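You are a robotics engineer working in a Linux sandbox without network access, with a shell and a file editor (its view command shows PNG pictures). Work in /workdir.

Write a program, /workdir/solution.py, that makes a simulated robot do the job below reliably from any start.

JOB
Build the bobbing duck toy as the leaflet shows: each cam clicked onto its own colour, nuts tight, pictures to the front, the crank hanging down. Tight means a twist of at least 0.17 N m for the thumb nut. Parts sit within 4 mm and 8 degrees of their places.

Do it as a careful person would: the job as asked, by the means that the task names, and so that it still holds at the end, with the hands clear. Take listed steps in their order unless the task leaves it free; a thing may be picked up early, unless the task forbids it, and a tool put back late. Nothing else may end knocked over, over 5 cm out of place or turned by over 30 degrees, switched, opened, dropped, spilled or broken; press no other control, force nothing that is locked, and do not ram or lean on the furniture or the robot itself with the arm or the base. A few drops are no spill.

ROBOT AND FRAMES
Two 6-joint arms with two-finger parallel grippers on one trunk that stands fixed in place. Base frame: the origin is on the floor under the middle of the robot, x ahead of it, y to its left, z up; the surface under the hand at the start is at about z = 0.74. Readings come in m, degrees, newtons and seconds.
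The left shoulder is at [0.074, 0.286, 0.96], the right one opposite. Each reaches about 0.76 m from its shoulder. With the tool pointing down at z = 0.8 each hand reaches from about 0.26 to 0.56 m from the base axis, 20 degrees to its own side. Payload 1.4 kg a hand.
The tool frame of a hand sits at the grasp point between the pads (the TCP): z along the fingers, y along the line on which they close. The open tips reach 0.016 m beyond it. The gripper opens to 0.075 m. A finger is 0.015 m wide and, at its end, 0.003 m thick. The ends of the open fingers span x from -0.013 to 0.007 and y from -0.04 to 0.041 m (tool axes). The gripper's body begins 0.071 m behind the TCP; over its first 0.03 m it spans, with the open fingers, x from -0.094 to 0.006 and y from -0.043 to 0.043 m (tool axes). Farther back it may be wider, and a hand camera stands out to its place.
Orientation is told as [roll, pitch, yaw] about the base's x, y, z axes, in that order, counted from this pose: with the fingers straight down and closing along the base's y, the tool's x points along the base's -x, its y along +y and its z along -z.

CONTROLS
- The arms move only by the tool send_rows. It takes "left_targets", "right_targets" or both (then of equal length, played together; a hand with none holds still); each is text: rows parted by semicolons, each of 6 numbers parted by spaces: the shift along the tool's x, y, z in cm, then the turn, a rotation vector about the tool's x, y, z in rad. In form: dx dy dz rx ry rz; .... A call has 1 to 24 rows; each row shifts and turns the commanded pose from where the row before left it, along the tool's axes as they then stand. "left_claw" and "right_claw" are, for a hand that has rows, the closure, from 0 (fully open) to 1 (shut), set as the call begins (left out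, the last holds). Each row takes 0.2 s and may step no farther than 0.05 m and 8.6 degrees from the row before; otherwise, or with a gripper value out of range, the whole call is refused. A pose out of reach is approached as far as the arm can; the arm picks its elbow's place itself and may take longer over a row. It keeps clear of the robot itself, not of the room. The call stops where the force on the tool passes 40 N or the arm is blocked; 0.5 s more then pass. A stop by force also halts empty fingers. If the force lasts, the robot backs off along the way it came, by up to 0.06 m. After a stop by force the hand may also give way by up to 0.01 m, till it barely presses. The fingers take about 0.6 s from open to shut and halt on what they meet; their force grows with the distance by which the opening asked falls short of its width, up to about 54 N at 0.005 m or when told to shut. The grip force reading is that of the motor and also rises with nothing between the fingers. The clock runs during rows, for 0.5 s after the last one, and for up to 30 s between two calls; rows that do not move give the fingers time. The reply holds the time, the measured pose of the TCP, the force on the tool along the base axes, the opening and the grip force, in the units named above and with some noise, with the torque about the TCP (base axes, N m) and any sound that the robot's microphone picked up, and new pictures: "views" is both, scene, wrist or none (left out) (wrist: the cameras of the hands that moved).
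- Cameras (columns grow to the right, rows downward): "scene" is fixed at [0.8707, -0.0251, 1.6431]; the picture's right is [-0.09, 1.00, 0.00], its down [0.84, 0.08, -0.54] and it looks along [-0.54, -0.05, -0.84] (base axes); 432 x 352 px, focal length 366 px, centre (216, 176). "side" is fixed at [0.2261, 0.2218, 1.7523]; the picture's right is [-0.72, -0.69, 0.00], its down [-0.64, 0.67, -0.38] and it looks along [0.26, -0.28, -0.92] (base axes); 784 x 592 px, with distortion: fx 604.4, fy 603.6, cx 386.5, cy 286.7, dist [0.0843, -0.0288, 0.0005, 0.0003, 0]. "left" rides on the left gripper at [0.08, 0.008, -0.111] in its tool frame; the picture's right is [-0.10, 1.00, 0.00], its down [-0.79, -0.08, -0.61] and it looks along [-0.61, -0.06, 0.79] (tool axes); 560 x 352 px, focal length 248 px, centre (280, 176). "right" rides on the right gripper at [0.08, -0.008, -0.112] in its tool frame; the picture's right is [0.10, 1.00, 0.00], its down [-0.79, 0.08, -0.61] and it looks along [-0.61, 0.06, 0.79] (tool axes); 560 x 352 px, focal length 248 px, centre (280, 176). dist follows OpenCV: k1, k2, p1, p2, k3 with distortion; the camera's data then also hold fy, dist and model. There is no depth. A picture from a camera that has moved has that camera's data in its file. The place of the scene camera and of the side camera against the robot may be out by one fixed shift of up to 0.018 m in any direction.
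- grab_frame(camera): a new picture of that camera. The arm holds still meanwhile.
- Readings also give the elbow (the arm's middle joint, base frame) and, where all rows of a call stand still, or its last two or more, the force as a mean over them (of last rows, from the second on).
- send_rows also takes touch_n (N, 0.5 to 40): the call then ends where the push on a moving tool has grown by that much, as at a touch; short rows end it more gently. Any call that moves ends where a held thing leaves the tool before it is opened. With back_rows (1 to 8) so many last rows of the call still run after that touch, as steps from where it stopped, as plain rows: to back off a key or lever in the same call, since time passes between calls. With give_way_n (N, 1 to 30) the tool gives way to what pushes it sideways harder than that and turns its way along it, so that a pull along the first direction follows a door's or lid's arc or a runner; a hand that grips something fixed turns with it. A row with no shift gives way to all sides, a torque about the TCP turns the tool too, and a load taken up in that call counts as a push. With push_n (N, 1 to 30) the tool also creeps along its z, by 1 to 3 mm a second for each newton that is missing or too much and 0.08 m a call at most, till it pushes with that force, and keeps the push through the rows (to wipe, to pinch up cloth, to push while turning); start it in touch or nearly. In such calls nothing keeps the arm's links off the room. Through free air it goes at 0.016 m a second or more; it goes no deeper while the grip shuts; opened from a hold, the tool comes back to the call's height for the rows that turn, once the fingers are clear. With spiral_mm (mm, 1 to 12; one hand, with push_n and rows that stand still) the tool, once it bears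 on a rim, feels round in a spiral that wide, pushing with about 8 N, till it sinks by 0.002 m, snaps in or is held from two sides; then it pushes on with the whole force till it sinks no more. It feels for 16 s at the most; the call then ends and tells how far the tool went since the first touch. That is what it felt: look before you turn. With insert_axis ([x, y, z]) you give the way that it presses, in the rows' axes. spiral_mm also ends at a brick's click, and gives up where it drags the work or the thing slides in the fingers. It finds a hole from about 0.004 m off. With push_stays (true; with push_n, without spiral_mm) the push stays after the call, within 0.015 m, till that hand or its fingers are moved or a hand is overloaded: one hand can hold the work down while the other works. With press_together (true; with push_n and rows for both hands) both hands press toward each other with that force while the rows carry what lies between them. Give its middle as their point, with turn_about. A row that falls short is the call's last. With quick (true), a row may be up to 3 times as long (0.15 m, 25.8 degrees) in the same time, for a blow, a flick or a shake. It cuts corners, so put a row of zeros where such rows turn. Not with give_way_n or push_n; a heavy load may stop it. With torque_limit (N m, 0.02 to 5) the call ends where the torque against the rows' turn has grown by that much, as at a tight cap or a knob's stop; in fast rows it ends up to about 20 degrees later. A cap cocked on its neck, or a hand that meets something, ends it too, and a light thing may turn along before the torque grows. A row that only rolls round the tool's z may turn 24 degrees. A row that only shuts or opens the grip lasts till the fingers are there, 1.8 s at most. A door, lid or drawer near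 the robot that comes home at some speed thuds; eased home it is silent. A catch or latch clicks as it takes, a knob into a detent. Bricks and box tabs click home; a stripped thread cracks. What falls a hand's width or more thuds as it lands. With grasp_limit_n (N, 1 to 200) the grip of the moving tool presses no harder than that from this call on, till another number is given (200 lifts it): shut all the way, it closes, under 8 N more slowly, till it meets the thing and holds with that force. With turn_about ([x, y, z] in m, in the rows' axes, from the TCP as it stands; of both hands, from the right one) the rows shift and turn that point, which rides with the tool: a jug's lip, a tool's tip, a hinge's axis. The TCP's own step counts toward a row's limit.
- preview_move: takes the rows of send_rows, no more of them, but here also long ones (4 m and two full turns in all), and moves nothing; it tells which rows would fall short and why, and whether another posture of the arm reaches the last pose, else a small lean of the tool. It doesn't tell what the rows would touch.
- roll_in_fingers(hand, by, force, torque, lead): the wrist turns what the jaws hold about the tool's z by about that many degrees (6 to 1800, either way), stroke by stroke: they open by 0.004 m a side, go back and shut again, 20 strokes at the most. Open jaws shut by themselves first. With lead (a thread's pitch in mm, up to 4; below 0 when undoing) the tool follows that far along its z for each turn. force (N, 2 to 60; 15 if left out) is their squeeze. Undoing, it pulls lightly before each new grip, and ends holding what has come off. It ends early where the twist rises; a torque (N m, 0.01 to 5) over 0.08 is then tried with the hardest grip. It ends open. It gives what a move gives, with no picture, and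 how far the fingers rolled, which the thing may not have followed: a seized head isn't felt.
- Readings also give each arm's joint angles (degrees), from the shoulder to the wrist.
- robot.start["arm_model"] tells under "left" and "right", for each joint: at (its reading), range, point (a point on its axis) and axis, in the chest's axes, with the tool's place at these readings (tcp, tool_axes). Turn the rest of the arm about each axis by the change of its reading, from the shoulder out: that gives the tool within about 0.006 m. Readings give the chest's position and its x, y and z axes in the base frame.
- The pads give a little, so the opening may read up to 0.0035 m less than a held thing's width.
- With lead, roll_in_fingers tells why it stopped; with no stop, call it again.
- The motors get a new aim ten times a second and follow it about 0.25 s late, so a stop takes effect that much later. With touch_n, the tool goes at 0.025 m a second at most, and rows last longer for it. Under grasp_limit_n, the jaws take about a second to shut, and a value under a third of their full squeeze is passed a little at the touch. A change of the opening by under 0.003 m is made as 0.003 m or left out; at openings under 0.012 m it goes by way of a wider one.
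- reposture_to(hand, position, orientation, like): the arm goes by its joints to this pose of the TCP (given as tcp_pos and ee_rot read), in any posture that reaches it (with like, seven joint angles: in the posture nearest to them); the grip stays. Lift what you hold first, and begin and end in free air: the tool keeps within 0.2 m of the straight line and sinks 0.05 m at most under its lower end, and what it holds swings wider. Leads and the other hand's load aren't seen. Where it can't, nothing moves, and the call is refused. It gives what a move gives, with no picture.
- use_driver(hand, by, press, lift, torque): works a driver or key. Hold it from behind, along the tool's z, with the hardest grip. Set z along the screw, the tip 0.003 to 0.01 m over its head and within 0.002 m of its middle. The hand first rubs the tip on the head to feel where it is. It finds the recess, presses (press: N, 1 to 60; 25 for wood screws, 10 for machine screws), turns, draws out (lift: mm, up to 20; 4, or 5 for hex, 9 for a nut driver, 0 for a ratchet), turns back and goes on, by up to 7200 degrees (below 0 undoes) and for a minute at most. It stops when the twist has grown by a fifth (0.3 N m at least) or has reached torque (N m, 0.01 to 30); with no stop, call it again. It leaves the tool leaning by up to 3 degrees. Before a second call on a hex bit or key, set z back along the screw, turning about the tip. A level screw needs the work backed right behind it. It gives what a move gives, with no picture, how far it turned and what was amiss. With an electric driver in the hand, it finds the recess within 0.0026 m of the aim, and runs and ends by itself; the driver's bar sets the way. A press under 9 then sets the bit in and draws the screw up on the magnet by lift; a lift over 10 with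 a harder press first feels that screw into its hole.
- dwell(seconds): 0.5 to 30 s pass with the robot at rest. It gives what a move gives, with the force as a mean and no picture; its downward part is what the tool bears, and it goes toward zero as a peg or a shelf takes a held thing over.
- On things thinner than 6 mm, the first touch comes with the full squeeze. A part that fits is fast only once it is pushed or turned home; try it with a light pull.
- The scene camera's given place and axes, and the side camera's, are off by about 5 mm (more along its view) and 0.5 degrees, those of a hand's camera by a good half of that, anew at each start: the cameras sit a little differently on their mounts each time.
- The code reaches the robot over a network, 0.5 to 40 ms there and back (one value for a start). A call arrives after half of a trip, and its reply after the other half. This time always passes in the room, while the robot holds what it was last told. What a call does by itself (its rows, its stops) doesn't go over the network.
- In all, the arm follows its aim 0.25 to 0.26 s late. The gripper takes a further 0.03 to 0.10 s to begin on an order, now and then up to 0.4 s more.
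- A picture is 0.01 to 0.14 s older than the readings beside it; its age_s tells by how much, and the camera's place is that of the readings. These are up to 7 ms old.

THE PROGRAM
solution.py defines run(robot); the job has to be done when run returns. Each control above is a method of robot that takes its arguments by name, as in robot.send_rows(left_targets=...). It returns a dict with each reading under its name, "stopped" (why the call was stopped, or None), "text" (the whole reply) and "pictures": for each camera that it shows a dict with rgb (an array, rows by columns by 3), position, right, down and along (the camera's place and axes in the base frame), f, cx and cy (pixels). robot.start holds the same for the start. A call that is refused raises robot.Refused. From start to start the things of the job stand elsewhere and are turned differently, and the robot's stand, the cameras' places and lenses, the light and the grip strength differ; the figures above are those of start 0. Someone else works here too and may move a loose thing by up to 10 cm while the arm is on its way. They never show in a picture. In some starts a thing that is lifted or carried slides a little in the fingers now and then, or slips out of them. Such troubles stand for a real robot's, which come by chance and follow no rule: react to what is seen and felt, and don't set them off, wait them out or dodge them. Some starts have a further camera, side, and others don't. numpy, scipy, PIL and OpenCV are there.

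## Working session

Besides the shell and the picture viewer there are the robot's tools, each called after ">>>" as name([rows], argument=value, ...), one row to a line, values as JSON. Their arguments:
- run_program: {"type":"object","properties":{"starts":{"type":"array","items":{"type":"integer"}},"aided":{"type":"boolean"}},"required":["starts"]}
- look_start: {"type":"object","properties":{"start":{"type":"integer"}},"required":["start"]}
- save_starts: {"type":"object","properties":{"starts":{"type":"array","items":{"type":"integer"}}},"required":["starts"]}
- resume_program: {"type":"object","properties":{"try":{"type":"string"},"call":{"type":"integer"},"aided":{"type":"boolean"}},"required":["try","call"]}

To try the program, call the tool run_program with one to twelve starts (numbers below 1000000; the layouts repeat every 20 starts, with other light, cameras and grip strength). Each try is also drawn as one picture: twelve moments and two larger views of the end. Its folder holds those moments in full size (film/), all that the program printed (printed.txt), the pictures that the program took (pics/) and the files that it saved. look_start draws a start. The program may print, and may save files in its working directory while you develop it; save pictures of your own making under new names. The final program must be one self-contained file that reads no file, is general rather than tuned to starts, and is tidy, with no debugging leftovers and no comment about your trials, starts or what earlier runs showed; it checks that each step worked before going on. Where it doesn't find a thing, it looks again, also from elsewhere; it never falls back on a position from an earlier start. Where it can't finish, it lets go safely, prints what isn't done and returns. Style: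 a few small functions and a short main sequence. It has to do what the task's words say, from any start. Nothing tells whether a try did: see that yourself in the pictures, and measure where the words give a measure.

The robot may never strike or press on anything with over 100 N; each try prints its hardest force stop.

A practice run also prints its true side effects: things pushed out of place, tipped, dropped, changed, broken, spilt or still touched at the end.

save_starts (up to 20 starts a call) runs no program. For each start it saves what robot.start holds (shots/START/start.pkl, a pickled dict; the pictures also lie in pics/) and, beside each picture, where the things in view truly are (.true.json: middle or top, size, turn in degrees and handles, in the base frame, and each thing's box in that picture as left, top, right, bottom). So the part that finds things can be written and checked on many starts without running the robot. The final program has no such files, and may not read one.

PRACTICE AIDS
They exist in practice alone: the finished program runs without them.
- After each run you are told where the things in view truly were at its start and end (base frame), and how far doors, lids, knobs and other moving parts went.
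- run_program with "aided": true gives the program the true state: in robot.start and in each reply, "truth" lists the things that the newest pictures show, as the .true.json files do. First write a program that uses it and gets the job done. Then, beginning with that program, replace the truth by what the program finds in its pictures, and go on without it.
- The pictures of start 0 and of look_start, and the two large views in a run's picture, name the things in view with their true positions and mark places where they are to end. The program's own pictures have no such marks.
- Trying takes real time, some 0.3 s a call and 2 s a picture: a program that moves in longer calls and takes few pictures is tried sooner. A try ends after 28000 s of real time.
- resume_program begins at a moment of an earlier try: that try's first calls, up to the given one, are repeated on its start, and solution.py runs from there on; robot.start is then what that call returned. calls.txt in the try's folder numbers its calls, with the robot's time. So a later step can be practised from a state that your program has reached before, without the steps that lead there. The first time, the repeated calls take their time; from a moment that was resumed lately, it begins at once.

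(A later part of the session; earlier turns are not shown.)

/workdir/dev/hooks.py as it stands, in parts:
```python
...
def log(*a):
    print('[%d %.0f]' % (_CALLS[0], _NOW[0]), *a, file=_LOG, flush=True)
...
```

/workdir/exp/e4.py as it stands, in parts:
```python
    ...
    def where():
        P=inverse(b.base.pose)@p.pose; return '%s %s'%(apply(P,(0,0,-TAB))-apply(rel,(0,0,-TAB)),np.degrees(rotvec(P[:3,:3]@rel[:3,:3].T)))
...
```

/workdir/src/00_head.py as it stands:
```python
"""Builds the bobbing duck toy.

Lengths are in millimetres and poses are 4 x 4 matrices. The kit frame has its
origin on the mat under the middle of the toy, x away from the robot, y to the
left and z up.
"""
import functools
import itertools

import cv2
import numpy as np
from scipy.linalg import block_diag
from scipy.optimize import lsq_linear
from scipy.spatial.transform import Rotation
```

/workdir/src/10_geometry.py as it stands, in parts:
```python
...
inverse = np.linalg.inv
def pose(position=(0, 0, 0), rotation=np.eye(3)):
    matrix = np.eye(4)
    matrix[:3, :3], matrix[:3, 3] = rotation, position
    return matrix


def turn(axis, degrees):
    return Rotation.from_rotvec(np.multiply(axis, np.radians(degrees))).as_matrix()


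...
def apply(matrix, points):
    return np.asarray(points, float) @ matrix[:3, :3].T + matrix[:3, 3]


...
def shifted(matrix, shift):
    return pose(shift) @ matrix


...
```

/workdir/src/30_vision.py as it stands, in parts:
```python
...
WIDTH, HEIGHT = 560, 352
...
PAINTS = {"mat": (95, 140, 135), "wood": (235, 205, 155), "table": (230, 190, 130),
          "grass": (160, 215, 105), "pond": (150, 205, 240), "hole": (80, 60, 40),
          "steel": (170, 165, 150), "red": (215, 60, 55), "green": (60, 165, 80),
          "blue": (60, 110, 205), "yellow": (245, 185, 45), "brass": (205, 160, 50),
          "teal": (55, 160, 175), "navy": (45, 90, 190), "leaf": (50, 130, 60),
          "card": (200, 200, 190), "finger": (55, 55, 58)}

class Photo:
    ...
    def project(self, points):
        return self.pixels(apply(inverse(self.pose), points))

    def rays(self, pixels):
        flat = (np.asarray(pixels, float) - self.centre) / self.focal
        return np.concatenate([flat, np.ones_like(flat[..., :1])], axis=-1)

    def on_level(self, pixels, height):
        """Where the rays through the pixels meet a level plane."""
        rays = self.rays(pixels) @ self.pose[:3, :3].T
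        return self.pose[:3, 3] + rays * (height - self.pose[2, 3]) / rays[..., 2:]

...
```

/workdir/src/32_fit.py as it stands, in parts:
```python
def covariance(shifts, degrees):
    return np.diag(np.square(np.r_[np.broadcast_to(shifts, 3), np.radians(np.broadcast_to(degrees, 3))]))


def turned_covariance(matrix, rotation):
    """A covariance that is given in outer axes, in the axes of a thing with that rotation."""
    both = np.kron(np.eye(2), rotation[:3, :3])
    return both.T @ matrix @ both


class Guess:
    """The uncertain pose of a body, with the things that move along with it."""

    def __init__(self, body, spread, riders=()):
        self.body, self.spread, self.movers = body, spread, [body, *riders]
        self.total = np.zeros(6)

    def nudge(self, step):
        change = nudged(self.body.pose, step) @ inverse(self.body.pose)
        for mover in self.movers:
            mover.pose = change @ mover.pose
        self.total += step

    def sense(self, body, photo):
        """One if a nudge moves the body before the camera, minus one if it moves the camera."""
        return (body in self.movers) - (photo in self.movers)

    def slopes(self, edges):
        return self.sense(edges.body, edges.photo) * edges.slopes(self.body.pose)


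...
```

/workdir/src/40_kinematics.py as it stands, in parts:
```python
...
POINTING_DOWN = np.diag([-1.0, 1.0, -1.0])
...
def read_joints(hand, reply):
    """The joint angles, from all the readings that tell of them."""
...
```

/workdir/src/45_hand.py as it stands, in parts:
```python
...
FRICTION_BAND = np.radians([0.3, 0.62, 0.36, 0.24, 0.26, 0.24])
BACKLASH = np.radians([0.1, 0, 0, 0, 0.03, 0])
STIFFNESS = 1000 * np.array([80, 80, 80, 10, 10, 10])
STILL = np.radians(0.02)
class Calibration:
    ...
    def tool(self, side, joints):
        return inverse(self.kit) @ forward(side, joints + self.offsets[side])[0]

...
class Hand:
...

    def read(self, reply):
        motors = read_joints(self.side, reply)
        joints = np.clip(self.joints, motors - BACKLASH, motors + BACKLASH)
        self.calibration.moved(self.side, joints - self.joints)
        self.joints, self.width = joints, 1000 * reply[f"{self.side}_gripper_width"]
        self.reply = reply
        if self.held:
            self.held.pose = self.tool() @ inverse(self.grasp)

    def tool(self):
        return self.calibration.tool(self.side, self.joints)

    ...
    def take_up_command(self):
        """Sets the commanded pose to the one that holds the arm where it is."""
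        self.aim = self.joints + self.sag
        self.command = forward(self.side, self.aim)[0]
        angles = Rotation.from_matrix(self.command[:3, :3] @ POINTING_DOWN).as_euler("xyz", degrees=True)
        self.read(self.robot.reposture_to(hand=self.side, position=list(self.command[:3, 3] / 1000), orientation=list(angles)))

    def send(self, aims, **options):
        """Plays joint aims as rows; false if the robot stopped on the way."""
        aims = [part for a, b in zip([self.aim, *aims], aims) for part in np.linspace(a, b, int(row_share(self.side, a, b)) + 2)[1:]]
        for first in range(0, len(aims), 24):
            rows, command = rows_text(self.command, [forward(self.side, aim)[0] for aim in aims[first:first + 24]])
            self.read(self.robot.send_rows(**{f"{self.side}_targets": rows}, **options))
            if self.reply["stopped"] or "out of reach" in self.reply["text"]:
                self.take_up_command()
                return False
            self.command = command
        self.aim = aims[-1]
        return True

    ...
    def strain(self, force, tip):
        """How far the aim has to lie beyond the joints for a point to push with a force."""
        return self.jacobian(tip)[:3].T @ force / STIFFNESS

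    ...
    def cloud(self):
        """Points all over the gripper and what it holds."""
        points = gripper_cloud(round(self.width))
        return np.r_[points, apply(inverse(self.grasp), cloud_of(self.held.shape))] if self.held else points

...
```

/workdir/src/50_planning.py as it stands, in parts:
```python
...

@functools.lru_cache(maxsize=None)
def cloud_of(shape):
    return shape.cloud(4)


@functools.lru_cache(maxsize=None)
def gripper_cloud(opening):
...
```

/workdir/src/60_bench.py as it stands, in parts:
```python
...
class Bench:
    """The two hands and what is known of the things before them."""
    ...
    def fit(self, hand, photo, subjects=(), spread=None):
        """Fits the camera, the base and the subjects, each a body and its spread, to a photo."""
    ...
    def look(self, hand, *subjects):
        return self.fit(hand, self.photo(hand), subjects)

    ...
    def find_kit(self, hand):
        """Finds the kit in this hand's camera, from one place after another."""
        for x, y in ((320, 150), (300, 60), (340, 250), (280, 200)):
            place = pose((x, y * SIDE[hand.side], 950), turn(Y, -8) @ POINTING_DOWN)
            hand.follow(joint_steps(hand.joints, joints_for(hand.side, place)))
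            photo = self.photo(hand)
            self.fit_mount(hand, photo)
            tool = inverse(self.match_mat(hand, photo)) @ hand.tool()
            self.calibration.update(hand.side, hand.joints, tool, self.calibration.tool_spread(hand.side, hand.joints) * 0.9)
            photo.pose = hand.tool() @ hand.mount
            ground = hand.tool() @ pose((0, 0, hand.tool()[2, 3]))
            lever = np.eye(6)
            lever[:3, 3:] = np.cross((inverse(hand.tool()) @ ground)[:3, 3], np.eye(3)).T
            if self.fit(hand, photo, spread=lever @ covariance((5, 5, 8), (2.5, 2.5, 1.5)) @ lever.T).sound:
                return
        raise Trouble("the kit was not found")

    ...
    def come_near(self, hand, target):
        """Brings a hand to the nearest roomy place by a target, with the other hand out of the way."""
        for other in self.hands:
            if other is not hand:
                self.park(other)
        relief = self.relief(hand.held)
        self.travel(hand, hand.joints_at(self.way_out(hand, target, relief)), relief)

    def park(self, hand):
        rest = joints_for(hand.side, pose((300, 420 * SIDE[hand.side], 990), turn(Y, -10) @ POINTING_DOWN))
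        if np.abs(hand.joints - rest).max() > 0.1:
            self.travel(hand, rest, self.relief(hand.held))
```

View /workdir/tmp/a.png

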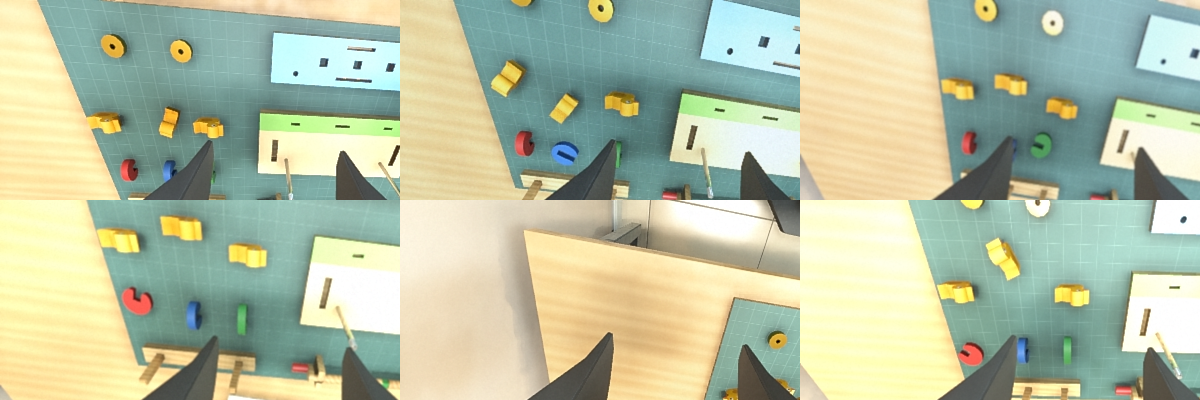

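```bash
cd /workdir && cat > src/35_search.py <<'E'
# -------------------------------------------------------------------- search

LOOKALIKES = {"brass": ("yellow", "white"), "yellow": ("brass",), "wood": ("table", "hole"), "pond": ("white",),
              "card": ("white", "steel"), "navy": ("blue",), "blue": ("navy",), "green": ("leaf",), "leaf": ("green", "grass")}
TABLE_X, TABLE_Y = (-215, 215), (-500, 500)


def chroma(rgb):
    logs = np.log(np.asarray(rgb, np.float32) + 15)
    return logs[..., ::2] - logs[..., 1:2]


def paint_mask(drawing, shape):
    """The pixels that look like one of a shape's paints rather than like what the drawing has there."""
    tints = chroma(cv2.GaussianBlur(drawing.photo.rgb, None, 0.8))
    mat = drawing.paints[drawing.face] == "mat"
    if mat.sum() > 3000:
        tints -= np.median(tints[mat], axis=0) - chroma(PAINTS["mat"])
    distances = {paint: np.linalg.norm(tints - chroma(colour), axis=2) for paint, colour in PAINTS.items()}
    own = set(shape.paints) - {"hole"}
    own |= {other for paint in own for other in LOOKALIKES.get(paint, ())}
    nearest = np.min([distances[paint] for paint in own], axis=0)
    drawn = np.linalg.norm(tints - chroma(drawing.colours)[drawing.face], axis=2)
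    return (nearest <= np.min(list(distances.values()), axis=0)) & (nearest < drawn - 0.12)


@functools.lru_cache(maxsize=None)
def resting_poses(shape):
    """The ways in which a shape can lie on a level top, with its middle over the origin."""
    poses, points = [], cloud_of(shape)
    for rotation in [np.eye(3), turn(X, 180)] + [turn(axis, sign * 90) for axis in (X, Y) for sign in (1, -1)]:
        turned = points @ rotation.T
        middle, lowest = turned.mean(0), turned[:, 2].min()
        feet = turned[turned[:, 2] < lowest + 1.2, :2] - middle[:2]
        if min(feet.max(0).min(), -feet.min(0).max()) > 0.11 * (middle[2] - lowest):
            poses.append(pose(-np.r_[middle[:2], lowest], rotation))
    return poses


def silhouette(photo, shape, place, scale):
    """The shape's outline in a scaled photo, as a small picture with a border, and where its corner lies."""
    pixels = photo.project(apply(place, shape.corners)).clip(-WIDTH, 2 * WIDTH) * scale
    corner = np.floor(pixels.min(0)).astype(int) - 3
    picture = np.zeros(np.ceil(pixels.max(0) - corner + 4).astype(int)[::-1], np.uint8)
    spots = np.round((pixels - corner) * 16).astype(np.int32)
    for loops in shape.loops:
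        cv2.fillPoly(picture, [spots[loop] for loop in loops], 1, shift=4)
    return picture, corner


def match_blob(drawing, shape, evidence, blob, level):
    """Scores and poses in which a shape, resting at a level, would cover a blob best."""
    photo, size = drawing.photo, np.linalg.norm(np.ptp(shape.corners, axis=0))
    left, top, width, height = blob
    centre = np.array([left + width / 2, top + height / 2])
    scale = min(1.0, 45 * np.linalg.norm(photo.on_level(centre, level) - photo.pose[:3, 3]) / (size * photo.focal))
    border = 160
    small = np.pad(cv2.resize(evidence, None, fx=scale, fy=scale, interpolation=cv2.INTER_AREA), border)
    reach = int(min(max(width, height) * scale / 2 + 4, 40))
    matches = []
    for rest, yaw in itertools.product(resting_poses(shape), range(0, 360, 10)):
        middle = level + apply(rest, shape.corners)[:, 2].max() / 2
        place = pose((*photo.on_level(centre, middle)[:2], level), turn(Z, yaw)) @ rest
        picture, corner = silhouette(photo, shape, place, scale)
        template = 1.4 * picture.astype(np.float32) - 0.4 * cv2.dilate(picture, np.ones((5, 5)))
        u, v = (corner + border - reach).clip(0)
        window = small[v:v + len(picture) + 2 * reach, u:u + picture.shape[1] + 2 * reach]
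        if min(np.subtract(window.shape, picture.shape)) >= 0:
            _, score, _, spot = cv2.minMaxLoc(cv2.matchTemplate(window, template, cv2.TM_CCORR))
            shift = photo.on_level(centre + (np.add(spot, (u, v)) - border - corner) / scale, middle) - photo.on_level(centre, middle)
            matches.append((score / scale ** 2, shifted(place, shift)))
    return sorted(matches, key=lambda match: -match[0])


def sightings(drawing, shape):
    """For each patch of the shape's colours that the drawing does not explain: the likeliest poses."""
    photo = drawing.photo
    hidden = cv2.dilate((drawing.paints == "finger")[drawing.face].astype(np.uint8), np.ones((9, 9))) > 0
    mask = cv2.morphologyEx((paint_mask(drawing, shape) & ~hidden).astype(np.uint8), cv2.MORPH_OPEN, np.ones((3, 3)))
    evidence = np.where(hidden, 0, 2.0 * mask - 1).astype(np.float32)
    _, _, boxes, centres = cv2.connectedComponentsWithStats(cv2.morphologyEx(mask, cv2.MORPH_CLOSE, np.ones((5, 5))))
    smallest = np.prod(np.sort(np.ptp(shape.corners, axis=0))[:2])
    for box, centre in sorted(zip(boxes[1:], centres[1:]), key=lambda pair: -pair[0][4]):
        nearness = drawing.nearness[int(centre[1]), int(centre[0])]
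        ground = apply(photo.pose, photo.rays(centre) / nearness) if nearness > 0 else photo.on_level(centre, -3)
        distance = apply(inverse(photo.pose), ground)[2]
        on_table = TABLE_X[0] < ground[0] < TABLE_X[1] and TABLE_Y[0] < ground[1] < TABLE_Y[1] and distance > 0
        if on_table and box[4] * (distance / photo.focal) ** 2 > 0.35 * smallest:
            matches = []
            for level in {round(ground[2]), 0} if ground[2] > 1 else {round(ground[2])}:
                matches += match_blob(drawing, shape, evidence, box[:4], level)
            yield distinct(shape, sorted(matches, key=lambda match: -match[0]))


def distinct(shape, matches, count=4):
    """The best few poses that differ in where they put the shape's surface."""
    kept, trees = [], []
    for score, place in matches[:40]:
        points = apply(place, cloud_of(shape))
        if score > 0.6 * matches[0][0] > 0 and len(kept) < count and all(tree.query(points)[0].max() > 4 for tree in trees):
            kept.append((score, place))
            trees.append(cKDTree(points))
    return kept
E
python3 - <<'E'
s=open('/workdir/src/00_head.py').read()
s=s.replace("from scipy.spatial.transform","from scipy.spatial import cKDTree\nfrom scipy.spatial.transform")
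open('/workdir/src/00_head.py','w').write(s)
s=open('/workdir/src/50_planning.py').read()
s=s.replace('''@functools.lru_cache(maxsize=None)
def cloud_of(shape):
    return shape.cloud(4)


''','')
open('/workdir/src/50_planning.py','w').write(s)
s=open('/workdir/src/10_geometry.py').read()
s+='''

@functools.lru_cache(maxsize=None)
def cloud_of(shape):
    return shape.cloud(4)
'''
open('/workdir/src/10_geometry.py','w').write(s)
s=open('/workdir/src/30_vision.py').read()
s=s.replace('"finger": (55, 55, 58)}','"white": (240, 238, 225), "finger": (55, 55, 58)}')
open('/workdir/src/30_vision.py','w').write(s)
s=open('/workdir/src/32_fit.py').read()
a=s.index('def turned_covariance'); b=s.index('class Guess')
s=s[:a]+'''def about(pivot, spread):
    """A spread that is given about a pivot, about the origin of the frame that the pivot stands in."""
    lever = np.kron(np.eye(2), pivot[:3, :3])
    lever[:3, 3:] = np.cross(pivot[:3, 3], pivot[:3, :3].T).T
    return lever @ spread @ lever.T


'''+s[b:]
open('/workdir/src/32_fit.py','w').write(s)
s=open('/workdir/src/60_bench.py').read()
s=s.replace('''            ground = hand.tool() @ pose((0, 0, hand.tool()[2, 3]))
            lever = np.eye(6)
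            lever[:3, 3:] = np.cross((inverse(hand.tool()) @ ground)[:3, 3], np.eye(3)).T
            if self.fit(hand, photo, spread=lever @ covariance((5, 5, 8), (2.5, 2.5, 1.5)) @ lever.T).sound:''','''            if self.fit(hand, photo, spread=about(pose(hand.tool()[2, 3] * Z), covariance((5, 5, 8), (2.5, 2.5, 1.5)))).sound:''')
open('/workdir/src/60_bench.py','w').write(s)
s=open('/workdir/src/45_hand.py').read()
s=s.replace("STIFFNESS = ","FLEX = np.array([0.05, 0.05, 0.05, 0.09, 0.09, 0.09])\nSTIFFNESS = ")
s=s.replace('''        motors = read_joints(self.side, reply)
''','''        motors = read_joints(self.side, reply)
        if aim is not None:
            strain = aim - self.sag - motors
            motors = motors - FLEX * (strain - strain.clip(-FRICTION_BAND, FRICTION_BAND))
''')
s=s.replace("def read(self, reply):","def read(self, reply, aim=None):")
s=s.replace('''            self.read(self.robot.send_rows(**{f"{self.side}_targets": rows}, **options))
            if self.reply["stopped"] or "out of reach" in self.reply["text"]:
                self.take_up_command()
                return False
''','''            reply = self.robot.send_rows(**{f"{self.side}_targets": rows}, **options)
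            if reply["stopped"] or "out of reach" in reply["text"]:
                self.read(reply)
                self.take_up_command()
                return False
            self.read(reply, aims[:first + 24][-1])
''')
s=s.replace("@ force / STIFFNESS","@ force * (1 + FLEX) / STIFFNESS")
open('/workdir/src/45_hand.py','w').write(s)
E
cat > exp/e7.py <<'E'
def experiment(robot):
    b=Bench(robot); L,R=b.hands
    b.park(L); b.find_kit(R)
    for p in ((-60,-270,130),(20,-270,110)):
        b.come_near(R,pose(p,turn(Y,-5)@POINTING_DOWN)); b.look(R)
    b.park(R); b.find_kit(L)
    for p,t in (((-90,270,90),-5),((-30,270,60),-30)):
        b.come_near(L,pose(p,turn(Y,t)@POINTING_DOWN)); b.look(L)
E
python3 build.py dev exp/e7.py
```

```text
1390 lines
```

>>> run_program(starts=[3,8,12,15,18])

```text
start 3: the program ran to its end; ended at 33 s after 16 calls; force stops 0; side effects: none; picture: runs/022_start3/film.png
truly, at the start (base frame, m): side cheek middle [0.484, 0.41, 0.792], turned -90.0 degrees; side cheek middle [0.484, 0.31, 0.792], turned -90.0 degrees; crankshaft middle [0.479, 0.09, 0.778], turned -90.0 degrees; pond deck middle [0.224, 0.09, 0.757], turned -90.0 degrees; push rod middle [0.484, -0.12, 0.789], turned -90.0 degrees; rod duck middle [0.324, -0.109, 0.765], turned -90.0 degrees; push rod middle [0.484, -0.18, 0.789], turned -90.0 degrees; rod duck middle [0.341, -0.182, 0.765], turned -36.0 degrees; push rod middle [0.484, -0.24, 0.789], turned -90.0 degrees; rod duck middle [0.314, -0.243, 0.765], turned 145.0 degrees; teal wave crest middle [0.349, 0.38, 0.767], turned -90.0 degrees; blue wave crest middle [0.414, 0.38, 0.772], turned -90.0 degrees; bulrush middle [0.279, 0.425, 0.793], turned -90.0 degrees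; bulrush middle [0.279, 0.295, 0.793], turned -90.0 degrees; card frog middle [0.279, 0.36, 0.774], turned -90.0 degrees; red cam middle [0.409, -0.245, 0.765], turned -90.0 degrees
truly, at the end (base frame, m): side cheek middle [0.484, 0.41, 0.792], turned -90.0 degrees; side cheek middle [0.484, 0.31, 0.792], turned -90.0 degrees; crankshaft middle [0.479, 0.09, 0.778], turned -90.0 degrees; pond deck middle [0.224, 0.09, 0.757], turned -90.0 degrees; push rod middle [0.484, -0.12, 0.789], turned -90.0 degrees; rod duck middle [0.324, -0.109, 0.765], turned -90.0 degrees; push rod middle [0.484, -0.18, 0.789], turned -90.0 degrees; rod duck middle [0.341, -0.182, 0.765], turned -36.0 degrees; push rod middle [0.484, -0.24, 0.789], turned -90.0 degrees; rod duck middle [0.314, -0.243, 0.765], turned 145.0 degrees; teal wave crest middle [0.349, 0.38, 0.767], turned -90.0 degrees; blue wave crest middle [0.414, 0.38, 0.772], turned -90.0 degrees; bulrush middle [0.279, 0.425, 0.793], turned -90.0 degrees; bulrush middle [0.279, 0.295, 0.793], turned -90.0 degrees; card frog middle [0.279, 0.36, 0.774], turned -90.0 degrees; red cam middle [0.409, -0.245, 0.765], turned -90.0 degrees

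start 8: the program ran to its end; ended at 34 s after 16 calls; force stops 0; side effects: none; picture: runs/022_start8/film.png
truly, at the start (base frame, m): side cheek middle [0.534, 0.26, 0.792], turned -90.0 degrees; side cheek middle [0.534, 0.16, 0.792], turned -90.0 degrees; crankshaft middle [0.529, -0.061, 0.778], turned -90.0 degrees; pond deck middle [0.274, -0.06, 0.757], turned -90.0 degrees; push rod middle [0.534, -0.27, 0.789], turned -90.0 degrees; rod duck middle [0.374, -0.259, 0.765], turned -90.0 degrees; push rod middle [0.534, -0.33, 0.789], turned -90.0 degrees; rod duck middle [0.354, -0.331, 0.765], turned -90.0 degrees; push rod middle [0.534, -0.39, 0.789], turned -90.0 degrees; rod duck middle [0.374, -0.403, 0.765], turned -90.0 degrees; teal wave crest middle [0.399, 0.23, 0.767], turned -90.0 degrees; blue wave crest middle [0.464, 0.23, 0.772], turned -90.0 degrees; bulrush middle [0.329, 0.275, 0.793], turned -90.0 degrees; bulrush middle [0.329, 0.145, 0.793], turned -90.0 degrees; card frog middle [0.329, 0.21, 0.774], turned -90.0 degrees; red cam middle [0.459, -0.395, 0.765], turned -90.0 degrees
truly, at the end (base frame, m): side cheek middle [0.534, 0.26, 0.792], turned -90.0 degrees; side cheek middle [0.534, 0.16, 0.792], turned -90.0 degrees; crankshaft middle [0.529, -0.061, 0.778], turned -90.0 degrees; pond deck middle [0.274, -0.06, 0.757], turned -90.0 degrees; push rod middle [0.534, -0.27, 0.789], turned -90.0 degrees; rod duck middle [0.374, -0.259, 0.765], turned -90.0 degrees; push rod middle [0.534, -0.33, 0.789], turned -90.0 degrees; rod duck middle [0.354, -0.331, 0.765], turned -90.0 degrees; push rod middle [0.534, -0.39, 0.789], turned -90.0 degrees; rod duck middle [0.374, -0.403, 0.765], turned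 -90.0 degrees; teal wave crest middle [0.399, 0.23, 0.767], turned -90.0 degrees; blue wave crest middle [0.464, 0.23, 0.772], turned -90.0 degrees; bulrush middle [0.329, 0.275, 0.793], turned -90.0 degrees; bulrush middle [0.329, 0.145, 0.793], turned -90.0 degrees; card frog middle [0.329, 0.21, 0.774], turned -90.0 degrees; red cam middle [0.459, -0.395, 0.765], turned -90.0 degrees

start 12: the program ran to its end; ended at 33 s after 16 calls; force stops 0; side effects: none; picture: runs/022_start12/film.png
truly, at the start (base frame, m): side cheek middle [0.484, 0.26, 0.792], turned -90.0 degrees; side cheek middle [0.484, 0.16, 0.792], turned -90.0 degrees; crankshaft middle [0.479, -0.061, 0.778], turned -90.0 degrees; pond deck middle [0.224, -0.06, 0.757], turned -90.0 degrees; push rod middle [0.484, -0.27, 0.789], turned -90.0 degrees; rod duck middle [0.324, -0.259, 0.765], turned -90.0 degrees; push rod middle [0.484, -0.33, 0.789], turned -90.0 degrees; rod duck middle [0.304, -0.331, 0.765], turned -90.0 degrees; push rod middle [0.484, -0.39, 0.789], turned -90.0 degrees; rod duck middle [0.324, -0.403, 0.765], turned -90.0 degrees; teal wave crest middle [0.349, 0.23, 0.767], turned -90.0 degrees; blue wave crest middle [0.414, 0.23, 0.772], turned -90.0 degrees; bulrush middle [0.279, 0.275, 0.793], turned -90.0 degrees; bulrush middle [0.279, 0.145, 0.793], turned -90.0 degrees; card frog middle [0.279, 0.21, 0.774], turned -90.0 degrees; red cam middle [0.402, -0.409, 0.754], turned 160.0 degrees
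truly, at the end (base frame, m): side cheek middle [0.484, 0.26, 0.792], turned -90.0 degrees; side cheek middle [0.484, 0.16, 0.792], turned -90.0 degrees; crankshaft middle [0.479, -0.061, 0.778], turned -90.0 degrees; pond deck middle [0.224, -0.06, 0.757], turned -90.0 degrees; push rod middle [0.484, -0.27, 0.789], turned -90.0 degrees; rod duck middle [0.324, -0.259, 0.765], turned -90.0 degrees; push rod middle [0.484, -0.33, 0.789], turned -90.0 degrees; rod duck middle [0.304, -0.331, 0.765], turned -90.0 degrees; push rod middle [0.484, -0.39, 0.789], turned -90.0 degrees; rod duck middle [0.324, -0.403, 0.765], turned -90.0 degrees; teal wave crest middle [0.349, 0.23, 0.767], turned -90.0 degrees; blue wave crest middle [0.414, 0.23, 0.772], turned -90.0 degrees; bulrush middle [0.279, 0.275, 0.793], turned -90.0 degrees; bulrush middle [0.279, 0.145, 0.793], turned -90.0 degrees; card frog middle [0.279, 0.21, 0.774], turned -90.0 degrees; red cam middle [0.402, -0.409, 0.754], turned 160.0 degrees

start 15: the program ran to its end; ended at 38 s after 17 calls; force stops 0; side effects: none; picture: runs/022_start15/film.png
truly, at the start (base frame, m): side cheek middle [0.584, 0.31, 0.792], turned -90.0 degrees; side cheek middle [0.584, 0.21, 0.792], turned -90.0 degrees; crankshaft middle [0.579, -0.011, 0.778], turned -90.0 degrees; pond deck middle [0.324, -0.01, 0.757], turned -90.0 degrees; push rod middle [0.584, -0.22, 0.789], turned -90.0 degrees; rod duck middle [0.434, -0.224, 0.765], turned -66.0 degrees; push rod middle [0.584, -0.28, 0.789], turned -90.0 degrees; rod duck middle [0.404, -0.281, 0.765], turned -90.0 degrees; push rod middle [0.584, -0.34, 0.789], turned -90.0 degrees; rod duck middle [0.435, -0.345, 0.765],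 turned 105.0 degrees; teal wave crest middle [0.449, 0.28, 0.767], turned -90.0 degrees; blue wave crest middle [0.514, 0.28, 0.772], turned -90.0 degrees; bulrush middle [0.379, 0.325, 0.793], turned -90.0 degrees; bulrush middle [0.379, 0.195, 0.793], turned -90.0 degrees; card frog middle [0.379, 0.26, 0.774], turned -90.0 degrees; red cam middle [0.509, -0.345, 0.765], turned -90.0 degrees
truly, at the end (base frame, m): side cheek middle [0.584, 0.31, 0.792], turned -90.0 degrees; side cheek middle [0.584, 0.21, 0.792], turned -90.0 degrees; crankshaft middle [0.579, -0.011, 0.778], turned -90.0 degrees; pond deck middle [0.324, -0.01, 0.757], turned -90.0 degrees; push rod middle [0.584, -0.22, 0.789], turned -90.0 degrees; rod duck middle [0.434, -0.224, 0.765], turned -66.0 degrees; push rod middle [0.584, -0.28, 0.789], turned -90.0 degrees; rod duck middle [0.404, -0.281, 0.765], turned -90.0 degrees; push rod middle [0.584, -0.34, 0.789], turned -90.0 degrees; rod duck middle [0.435, -0.345, 0.765], turned 105.0 degrees; teal wave crest middle [0.449, 0.28, 0.767], turned -90.0 degrees; blue wave crest middle [0.514, 0.28, 0.772], turned -90.0 degrees; bulrush middle [0.379, 0.325, 0.793], turned -90.0 degrees; bulrush middle [0.379, 0.195, 0.793], turned -90.0 degrees; card frog middle [0.379, 0.26, 0.774], turned -90.0 degrees; red cam middle [0.509, -0.345, 0.765], turned -90.0 degrees

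start 18: the program ran to its end; ended at 33 s after 16 calls; force stops 0; side effects: none; picture: runs/022_start18/film.png
truly, at the start (base frame, m): side cheek middle [0.534, 0.31, 0.792], turned -90.0 degrees; side cheek middle [0.534, 0.21, 0.792], turned -90.0 degrees; crankshaft middle [0.529, -0.011, 0.778], turned -90.0 degrees; pond deck middle [0.274, -0.01, 0.757], turned -90.0 degrees; push rod middle [0.534, -0.22, 0.789], turned -90.0 degrees; rod duck middle [0.374, -0.209, 0.765], turned -90.0 degrees; push rod middle [0.534, -0.28, 0.789], turned -90.0 degrees; rod duck middle [0.334, -0.288, 0.765], turned 25.0 degrees; push rod middle [0.534, -0.34, 0.789], turned -90.0 degrees; rod duck middle [0.374, -0.353, 0.765], turned -90.0 degrees; teal wave crest middle [0.399, 0.28, 0.767], turned -90.0 degrees; blue wave crest middle [0.464, 0.28, 0.772], turned -90.0 degrees; bulrush middle [0.329, 0.325, 0.793], turned -90.0 degrees; bulrush middle [0.329, 0.195, 0.793], turned -90.0 degrees; card frog middle [0.329, 0.26, 0.774], turned -90.0 degrees; red cam middle [0.475, -0.363, 0.754], turned -130.0 degrees
truly, at the end (base frame, m): side cheek middle [0.534, 0.31, 0.792], turned -90.0 degrees; side cheek middle [0.534, 0.21, 0.792], turned -90.0 degrees; crankshaft middle [0.529, -0.011, 0.778], turned -90.0 degrees; pond deck middle [0.274, -0.01, 0.757], turned -90.0 degrees; push rod middle [0.534, -0.22, 0.789], turned -90.0 degrees; rod duck middle [0.374, -0.209, 0.765], turned -90.0 degrees; push rod middle [0.534, -0.28, 0.789], turned -90.0 degrees; rod duck middle [0.334, -0.288, 0.765], turned 25.0 degrees; push rod middle [0.534, -0.34, 0.789], turned -90.0 degrees; rod duck middle [0.374, -0.353, 0.765], turned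 -90.0 degrees; teal wave crest middle [0.399, 0.28, 0.767], turned -90.0 degrees; blue wave crest middle [0.464, 0.28, 0.772], turned -90.0 degrees; bulrush middle [0.329, 0.325, 0.793], turned -90.0 degrees; bulrush middle [0.329, 0.195, 0.793], turned -90.0 degrees; card frog middle [0.329, 0.26, 0.774], turned -90.0 degrees; red cam middle [0.475, -0.363, 0.754], turned -130.0 degrees
```

```bash
cd /workdir && for d in runs/02[2-6]_*; do echo $d; cut -c1-150 $d/log.txt; done
```

```text
runs/022_start12
[5 9] LOOK 1 r ok tool (4.9 11.9 0.3 | -1.1 -1.0 0.5) mat 0.79/779  ; racks 0.96/306  ; base 0.96/425 (-0.2 -0.0 0.1 | 0.0 -0.0 -0.0) 0.4s
[7 14] LOOK 2 r ok tool (-0.2 2.7 0.5 | 0.5 -0.4 0.1) mat 0.81/691  ; racks 0.93/103  ; base 0.95/290 (-0.1 -0.3 0.0 | 0.0 -0.0 -0.0) 0.3s
[9 17] LOOK 3 r ok tool (-0.2 -0.3 -0.0 | -0.0 -0.1 -0.0) mat 0.81/700  ; racks 0.92/106  ; base 0.96/196 (0.3 -0.2 0.0 | -0.0 -0.0 -0.2) 0.2s
[12 26] LOOK 4 l ok tool (32.8 -12.8 3.3 | 1.8 6.4 4.5) mat 0.42/508  ; racks 0.75/394  ; base 0.24/367 (1.5 -1.1 0.0 | 0.0 0.0 0.4) 0.3s
[14 29] LOOK 5 l ok tool (1.8 -2.2 -2.5 | 0.7 0.7 0.8) mat 0.42/487  ; racks 0.80/365  ; base 0.54/280 (1.6 -0.1 0.0 | -0.0 -0.0 -0.0) 0.2s
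[16 33] LOOK 6 l ok tool (-0.4 -3.3 -1.8 | -0.7 -0.2 0.3) mat 0.57/194  ; racks 0.79/362  ; base 0.65/238 (-2.8 3.5 0.0 | -0.0 -0.0 1.0) 0.2s
[16 33] END real 24 cpu 4
runs/022_start15
[6 13] LOOK 1 r ok tool (6.0 28.4 -1.0 | -3.6 0.2 -2.5) mat 0.91/879  ; racks 0.97/237  ; base 0.97/313 (0.1 -0.1 0.0 | 0.0 -0.0 -0.0) 0.3s
[8 18] LOOK 2 r ok tool (-5.3 -3.5 0.4 | 0.4 -0.4 0.0) mat 0.88/694  ; racks 0.95/105  ; base 0.97/291 (-0.3 -0.2 0.0 | -0.0 -0.0 -0.0) 0.2s
[10 21] LOOK 3 r ok tool (-0.3 1.4 -0.4 | 0.0 -0.1 0.1) mat 0.86/690  ; racks 0.94/108  ; base 0.97/195 (-0.1 -0.1 0.0 | -0.0 -0.0 0.0) 0.2s
[13 30] LOOK 4 l ok tool (17.1 -8.2 -2.2 | 0.9 2.4 2.8) mat 0.92/789  ; racks 0.97/336  ; base 0.96/296 (0.6 0.7 0.0 | -0.0 -0.0 0.1) 0.2s
[15 34] LOOK 5 l ok tool (-0.4 -0.2 1.5 | -0.2 -0.3 -0.1) mat 0.94/458  ; racks 0.97/372  ; base 0.97/287 (-0.4 -0.2 0.0 | 0.0 -0.0 -0.0) 0.2s
[17 38] LOOK 6 l ok tool (-0.3 0.6 -0.9 | 0.2 0.1 -0.1) mat 0.95/157  ; racks 0.98/376  ; base 0.95/168 (0.2 0.2 0.0 | -0.0 -0.0 -0.0) 0.3s
[17 38] END real 27 cpu 4
runs/022_start18
[5 9] LOOK 1 r ok tool (14.3 8.7 -0.6 | -0.9 0.9 0.0) mat 0.85/801  ; racks 0.95/196  ; base 0.96/376 (-0.3 -0.2 0.1 | 0.0 -0.0 -0.0) 0.3s
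[7 13] LOOK 2 r ok tool (7.7 2.7 0.7 | 0.4 0.1 -0.1) mat 0.87/711  ; racks 0.93/102  ; base 0.97/288 (-0.0 -0.3 0.0 | -0.0 -0.0 -0.0) 0.2s
[9 16] LOOK 3 r ok tool (0.0 -0.1 0.3 | 0.1 0.0 -0.1) mat 0.86/693  ; racks 0.94/109  ; base 0.97/192 (0.0 -0.2 0.0 | -0.0 -0.0 0.0) 0.2s
[12 26] LOOK 4 l ok tool (-19.7 17.7 3.9 | -3.1 -4.7 -1.8) mat 0.80/474  ; racks 0.97/445  ; base 0.95/359 (0.2 0.6 0.0 | -0.0 -0.0 0.0) 0.3s
[14 30] LOOK 5 l ok tool (-2.8 1.5 0.6 | -0.3 -0.2 0.1) mat 0.90/462  ; racks 0.96/364  ; base 0.96/282 (-0.1 0.2 0.0 | -0.0 -0.0 0.0) 0.2s
[16 33] LOOK 6 l ok tool (-1.4 -0.4 0.1 | -0.0 0.1 -0.2) mat 0.91/166  ; racks 0.96/363  ; base 0.91/190 (0.3 0.3 -0.0 | -0.0 -0.0 0.0) 0.2s
[16 33] END real 22 cpu 4
runs/022_start3
[5 8] LOOK 1 r ok tool (-5.7 -1.5 1.8 | 0.8 -2.9 0.5) mat 0.90/636  ; racks 0.96/153  ; base 0.96/390 (-0.2 -0.2 0.0 | 0.0 -0.0 -0.0) 0.3s
[7 12] LOOK 2 r ok tool (-1.5 -0.0 0.5 | 0.4 -0.1 -0.0) mat 0.87/711  ; racks 0.94/103  ; base 0.96/292 (-0.2 -0.2 0.0 | -0.0 -0.0 0.0) 0.2s
[9 15] LOOK 3 r ok tool (-0.2 -4.1 -2.0 | 0.1 -0.1 -0.1) mat 0.86/711  ; racks 0.92/109  ; base 0.97/195 (0.1 0.0 0.0 | 0.0 -0.0 -0.0) 0.2s
[12 24] LOOK 4 l ok tool (-1.2 3.0 -0.5 | -0.5 -1.3 0.1) mat 0.91/720  ; racks 0.97/375  ; base 0.98/443 (0.1 0.3 0.0 | -0.0 -0.0 -0.0) 0.3s
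[14 29] LOOK 5 l ok tool (1.6 -7.4 -0.3 | -0.7 -0.4 0.0) mat 0.96/443  ; racks 0.98/383  ; base 0.97/277 (0.0 0.1 0.0 | 0.0 -0.0 0.0) 0.3s
[16 33] LOOK 6 l ok tool (-1.0 0.3 -0.3 | -0.0 0.2 0.2) mat 0.95/204  ; racks 0.99/356  ; base 0.97/142 (-0.0 0.1 0.0 | 0.0 -0.0 -0.0) 0.3s
[16 33] END real 24 cpu 4
runs/022_start8
[5 10] LOOK 1 r ok tool (22.8 15.8 8.4 | -3.0 4.3 -1.8) mat 0.25/856  ; racks 0.65/277  ; base 0.66/339 (-1.4 -2.7 0.0 | -0.0 -0.0 0.9) 0.3s
[7 14] LOOK 2 r BAD tool (0.0 0.0 0.0 | 0.0 0.0 0.0) mat 0.07/691  ; racks 0.20/108  ; base 0.36/302 (0.0 0.0 0.0 | 0.0 0.0 0.0) 0.2s
[9 17] LOOK 3 r BAD tool (0.0 0.0 0.0 | 0.0 0.0 0.0) mat 0.16/689  ; racks 0.24/102  ; base 0.34/211 (0.0 0.0 0.0 | 0.0 0.0 0.0) 0.2s
[12 27] LOOK 4 l ok tool (7.5 -8.6 -2.8 | 1.2 0.7 1.8) mat 0.96/449  ; racks 0.97/384  ; base 0.97/367 (1.2 2.7 0.0 | -0.0 -0.0 -0.9) 0.3s
[14 30] LOOK 5 l ok tool (5.5 -0.1 -0.1 | 0.1 0.0 -0.1) mat 0.95/436  ; racks 0.98/378  ; base 0.97/281 (0.0 0.0 0.0 | 0.0 -0.0 -0.0) 0.2s
[16 34] LOOK 6 l ok tool (-1.0 -2.6 0.2 | -1.0 0.2 -0.4) mat 0.95/166  ; racks 0.97/354  ; base 0.95/202 (0.1 0.3 0.0 | -0.0 -0.0 0.0) 0.3s
[16 34] END real 25 cpu 4
```

```bash
cd /workdir; ls; wc -l src/*.py dev/*.py exp/*.py; cat build.py
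```

```text
build.py
dev
exp
pics
runs
shots
solution.py
src
start0
tmp
    15 src/00_head.py
   128 src/10_geometry.py
   171 src/20_model.py
   102 src/30_vision.py
   105 src/31_edges.py
   109 src/32_fit.py
   103 src/35_search.py
   104 src/40_kinematics.py
   170 src/45_hand.py
    53 src/50_planning.py
   175 src/60_bench.py
    38 src/70_handling.py
    46 dev/ba.py
    51 dev/ba2.py
    25 dev/basic.py
    82 dev/calib0.py
    25 dev/calib1.py
    21 dev/face.py
    33 dev/feas.py
    11 dev/fing.py
    41 dev/fing2.py
    15 dev/fing3.py
    84 dev/hooks.py
    37 dev/kin.py
     7 dev/lib.py
    34 dev/lk.py
    43 dev/parts1.py
    10 dev/t.py
    17 dev/u.py
    14 dev/view.py
    16 exp/e1.py
    26 exp/e2.py
    18 exp/e3.py
    36 exp/e4.py
    15 exp/e5.py
    18 exp/e6.py
     8 exp/e7.py
  2006 total
"""build.py [dev [experiment.py]] -> solution.py"""
import glob,sys
text='\n\n'.join(open(f).read().strip('\n')+'\n' for f in sorted(glob.glob('/workdir/src/*.py')))
if len(sys.argv)>1:
    text+='\n\n'+open('/workdir/dev/hooks.py').read()
    if len(sys.argv)>2: text+='\n\n'+open(sys.argv[2]).read()
compile(text,'solution.py','exec')
open('/workdir/solution.py','w').write(text)
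print(len(text.split('\n')),'lines')
```

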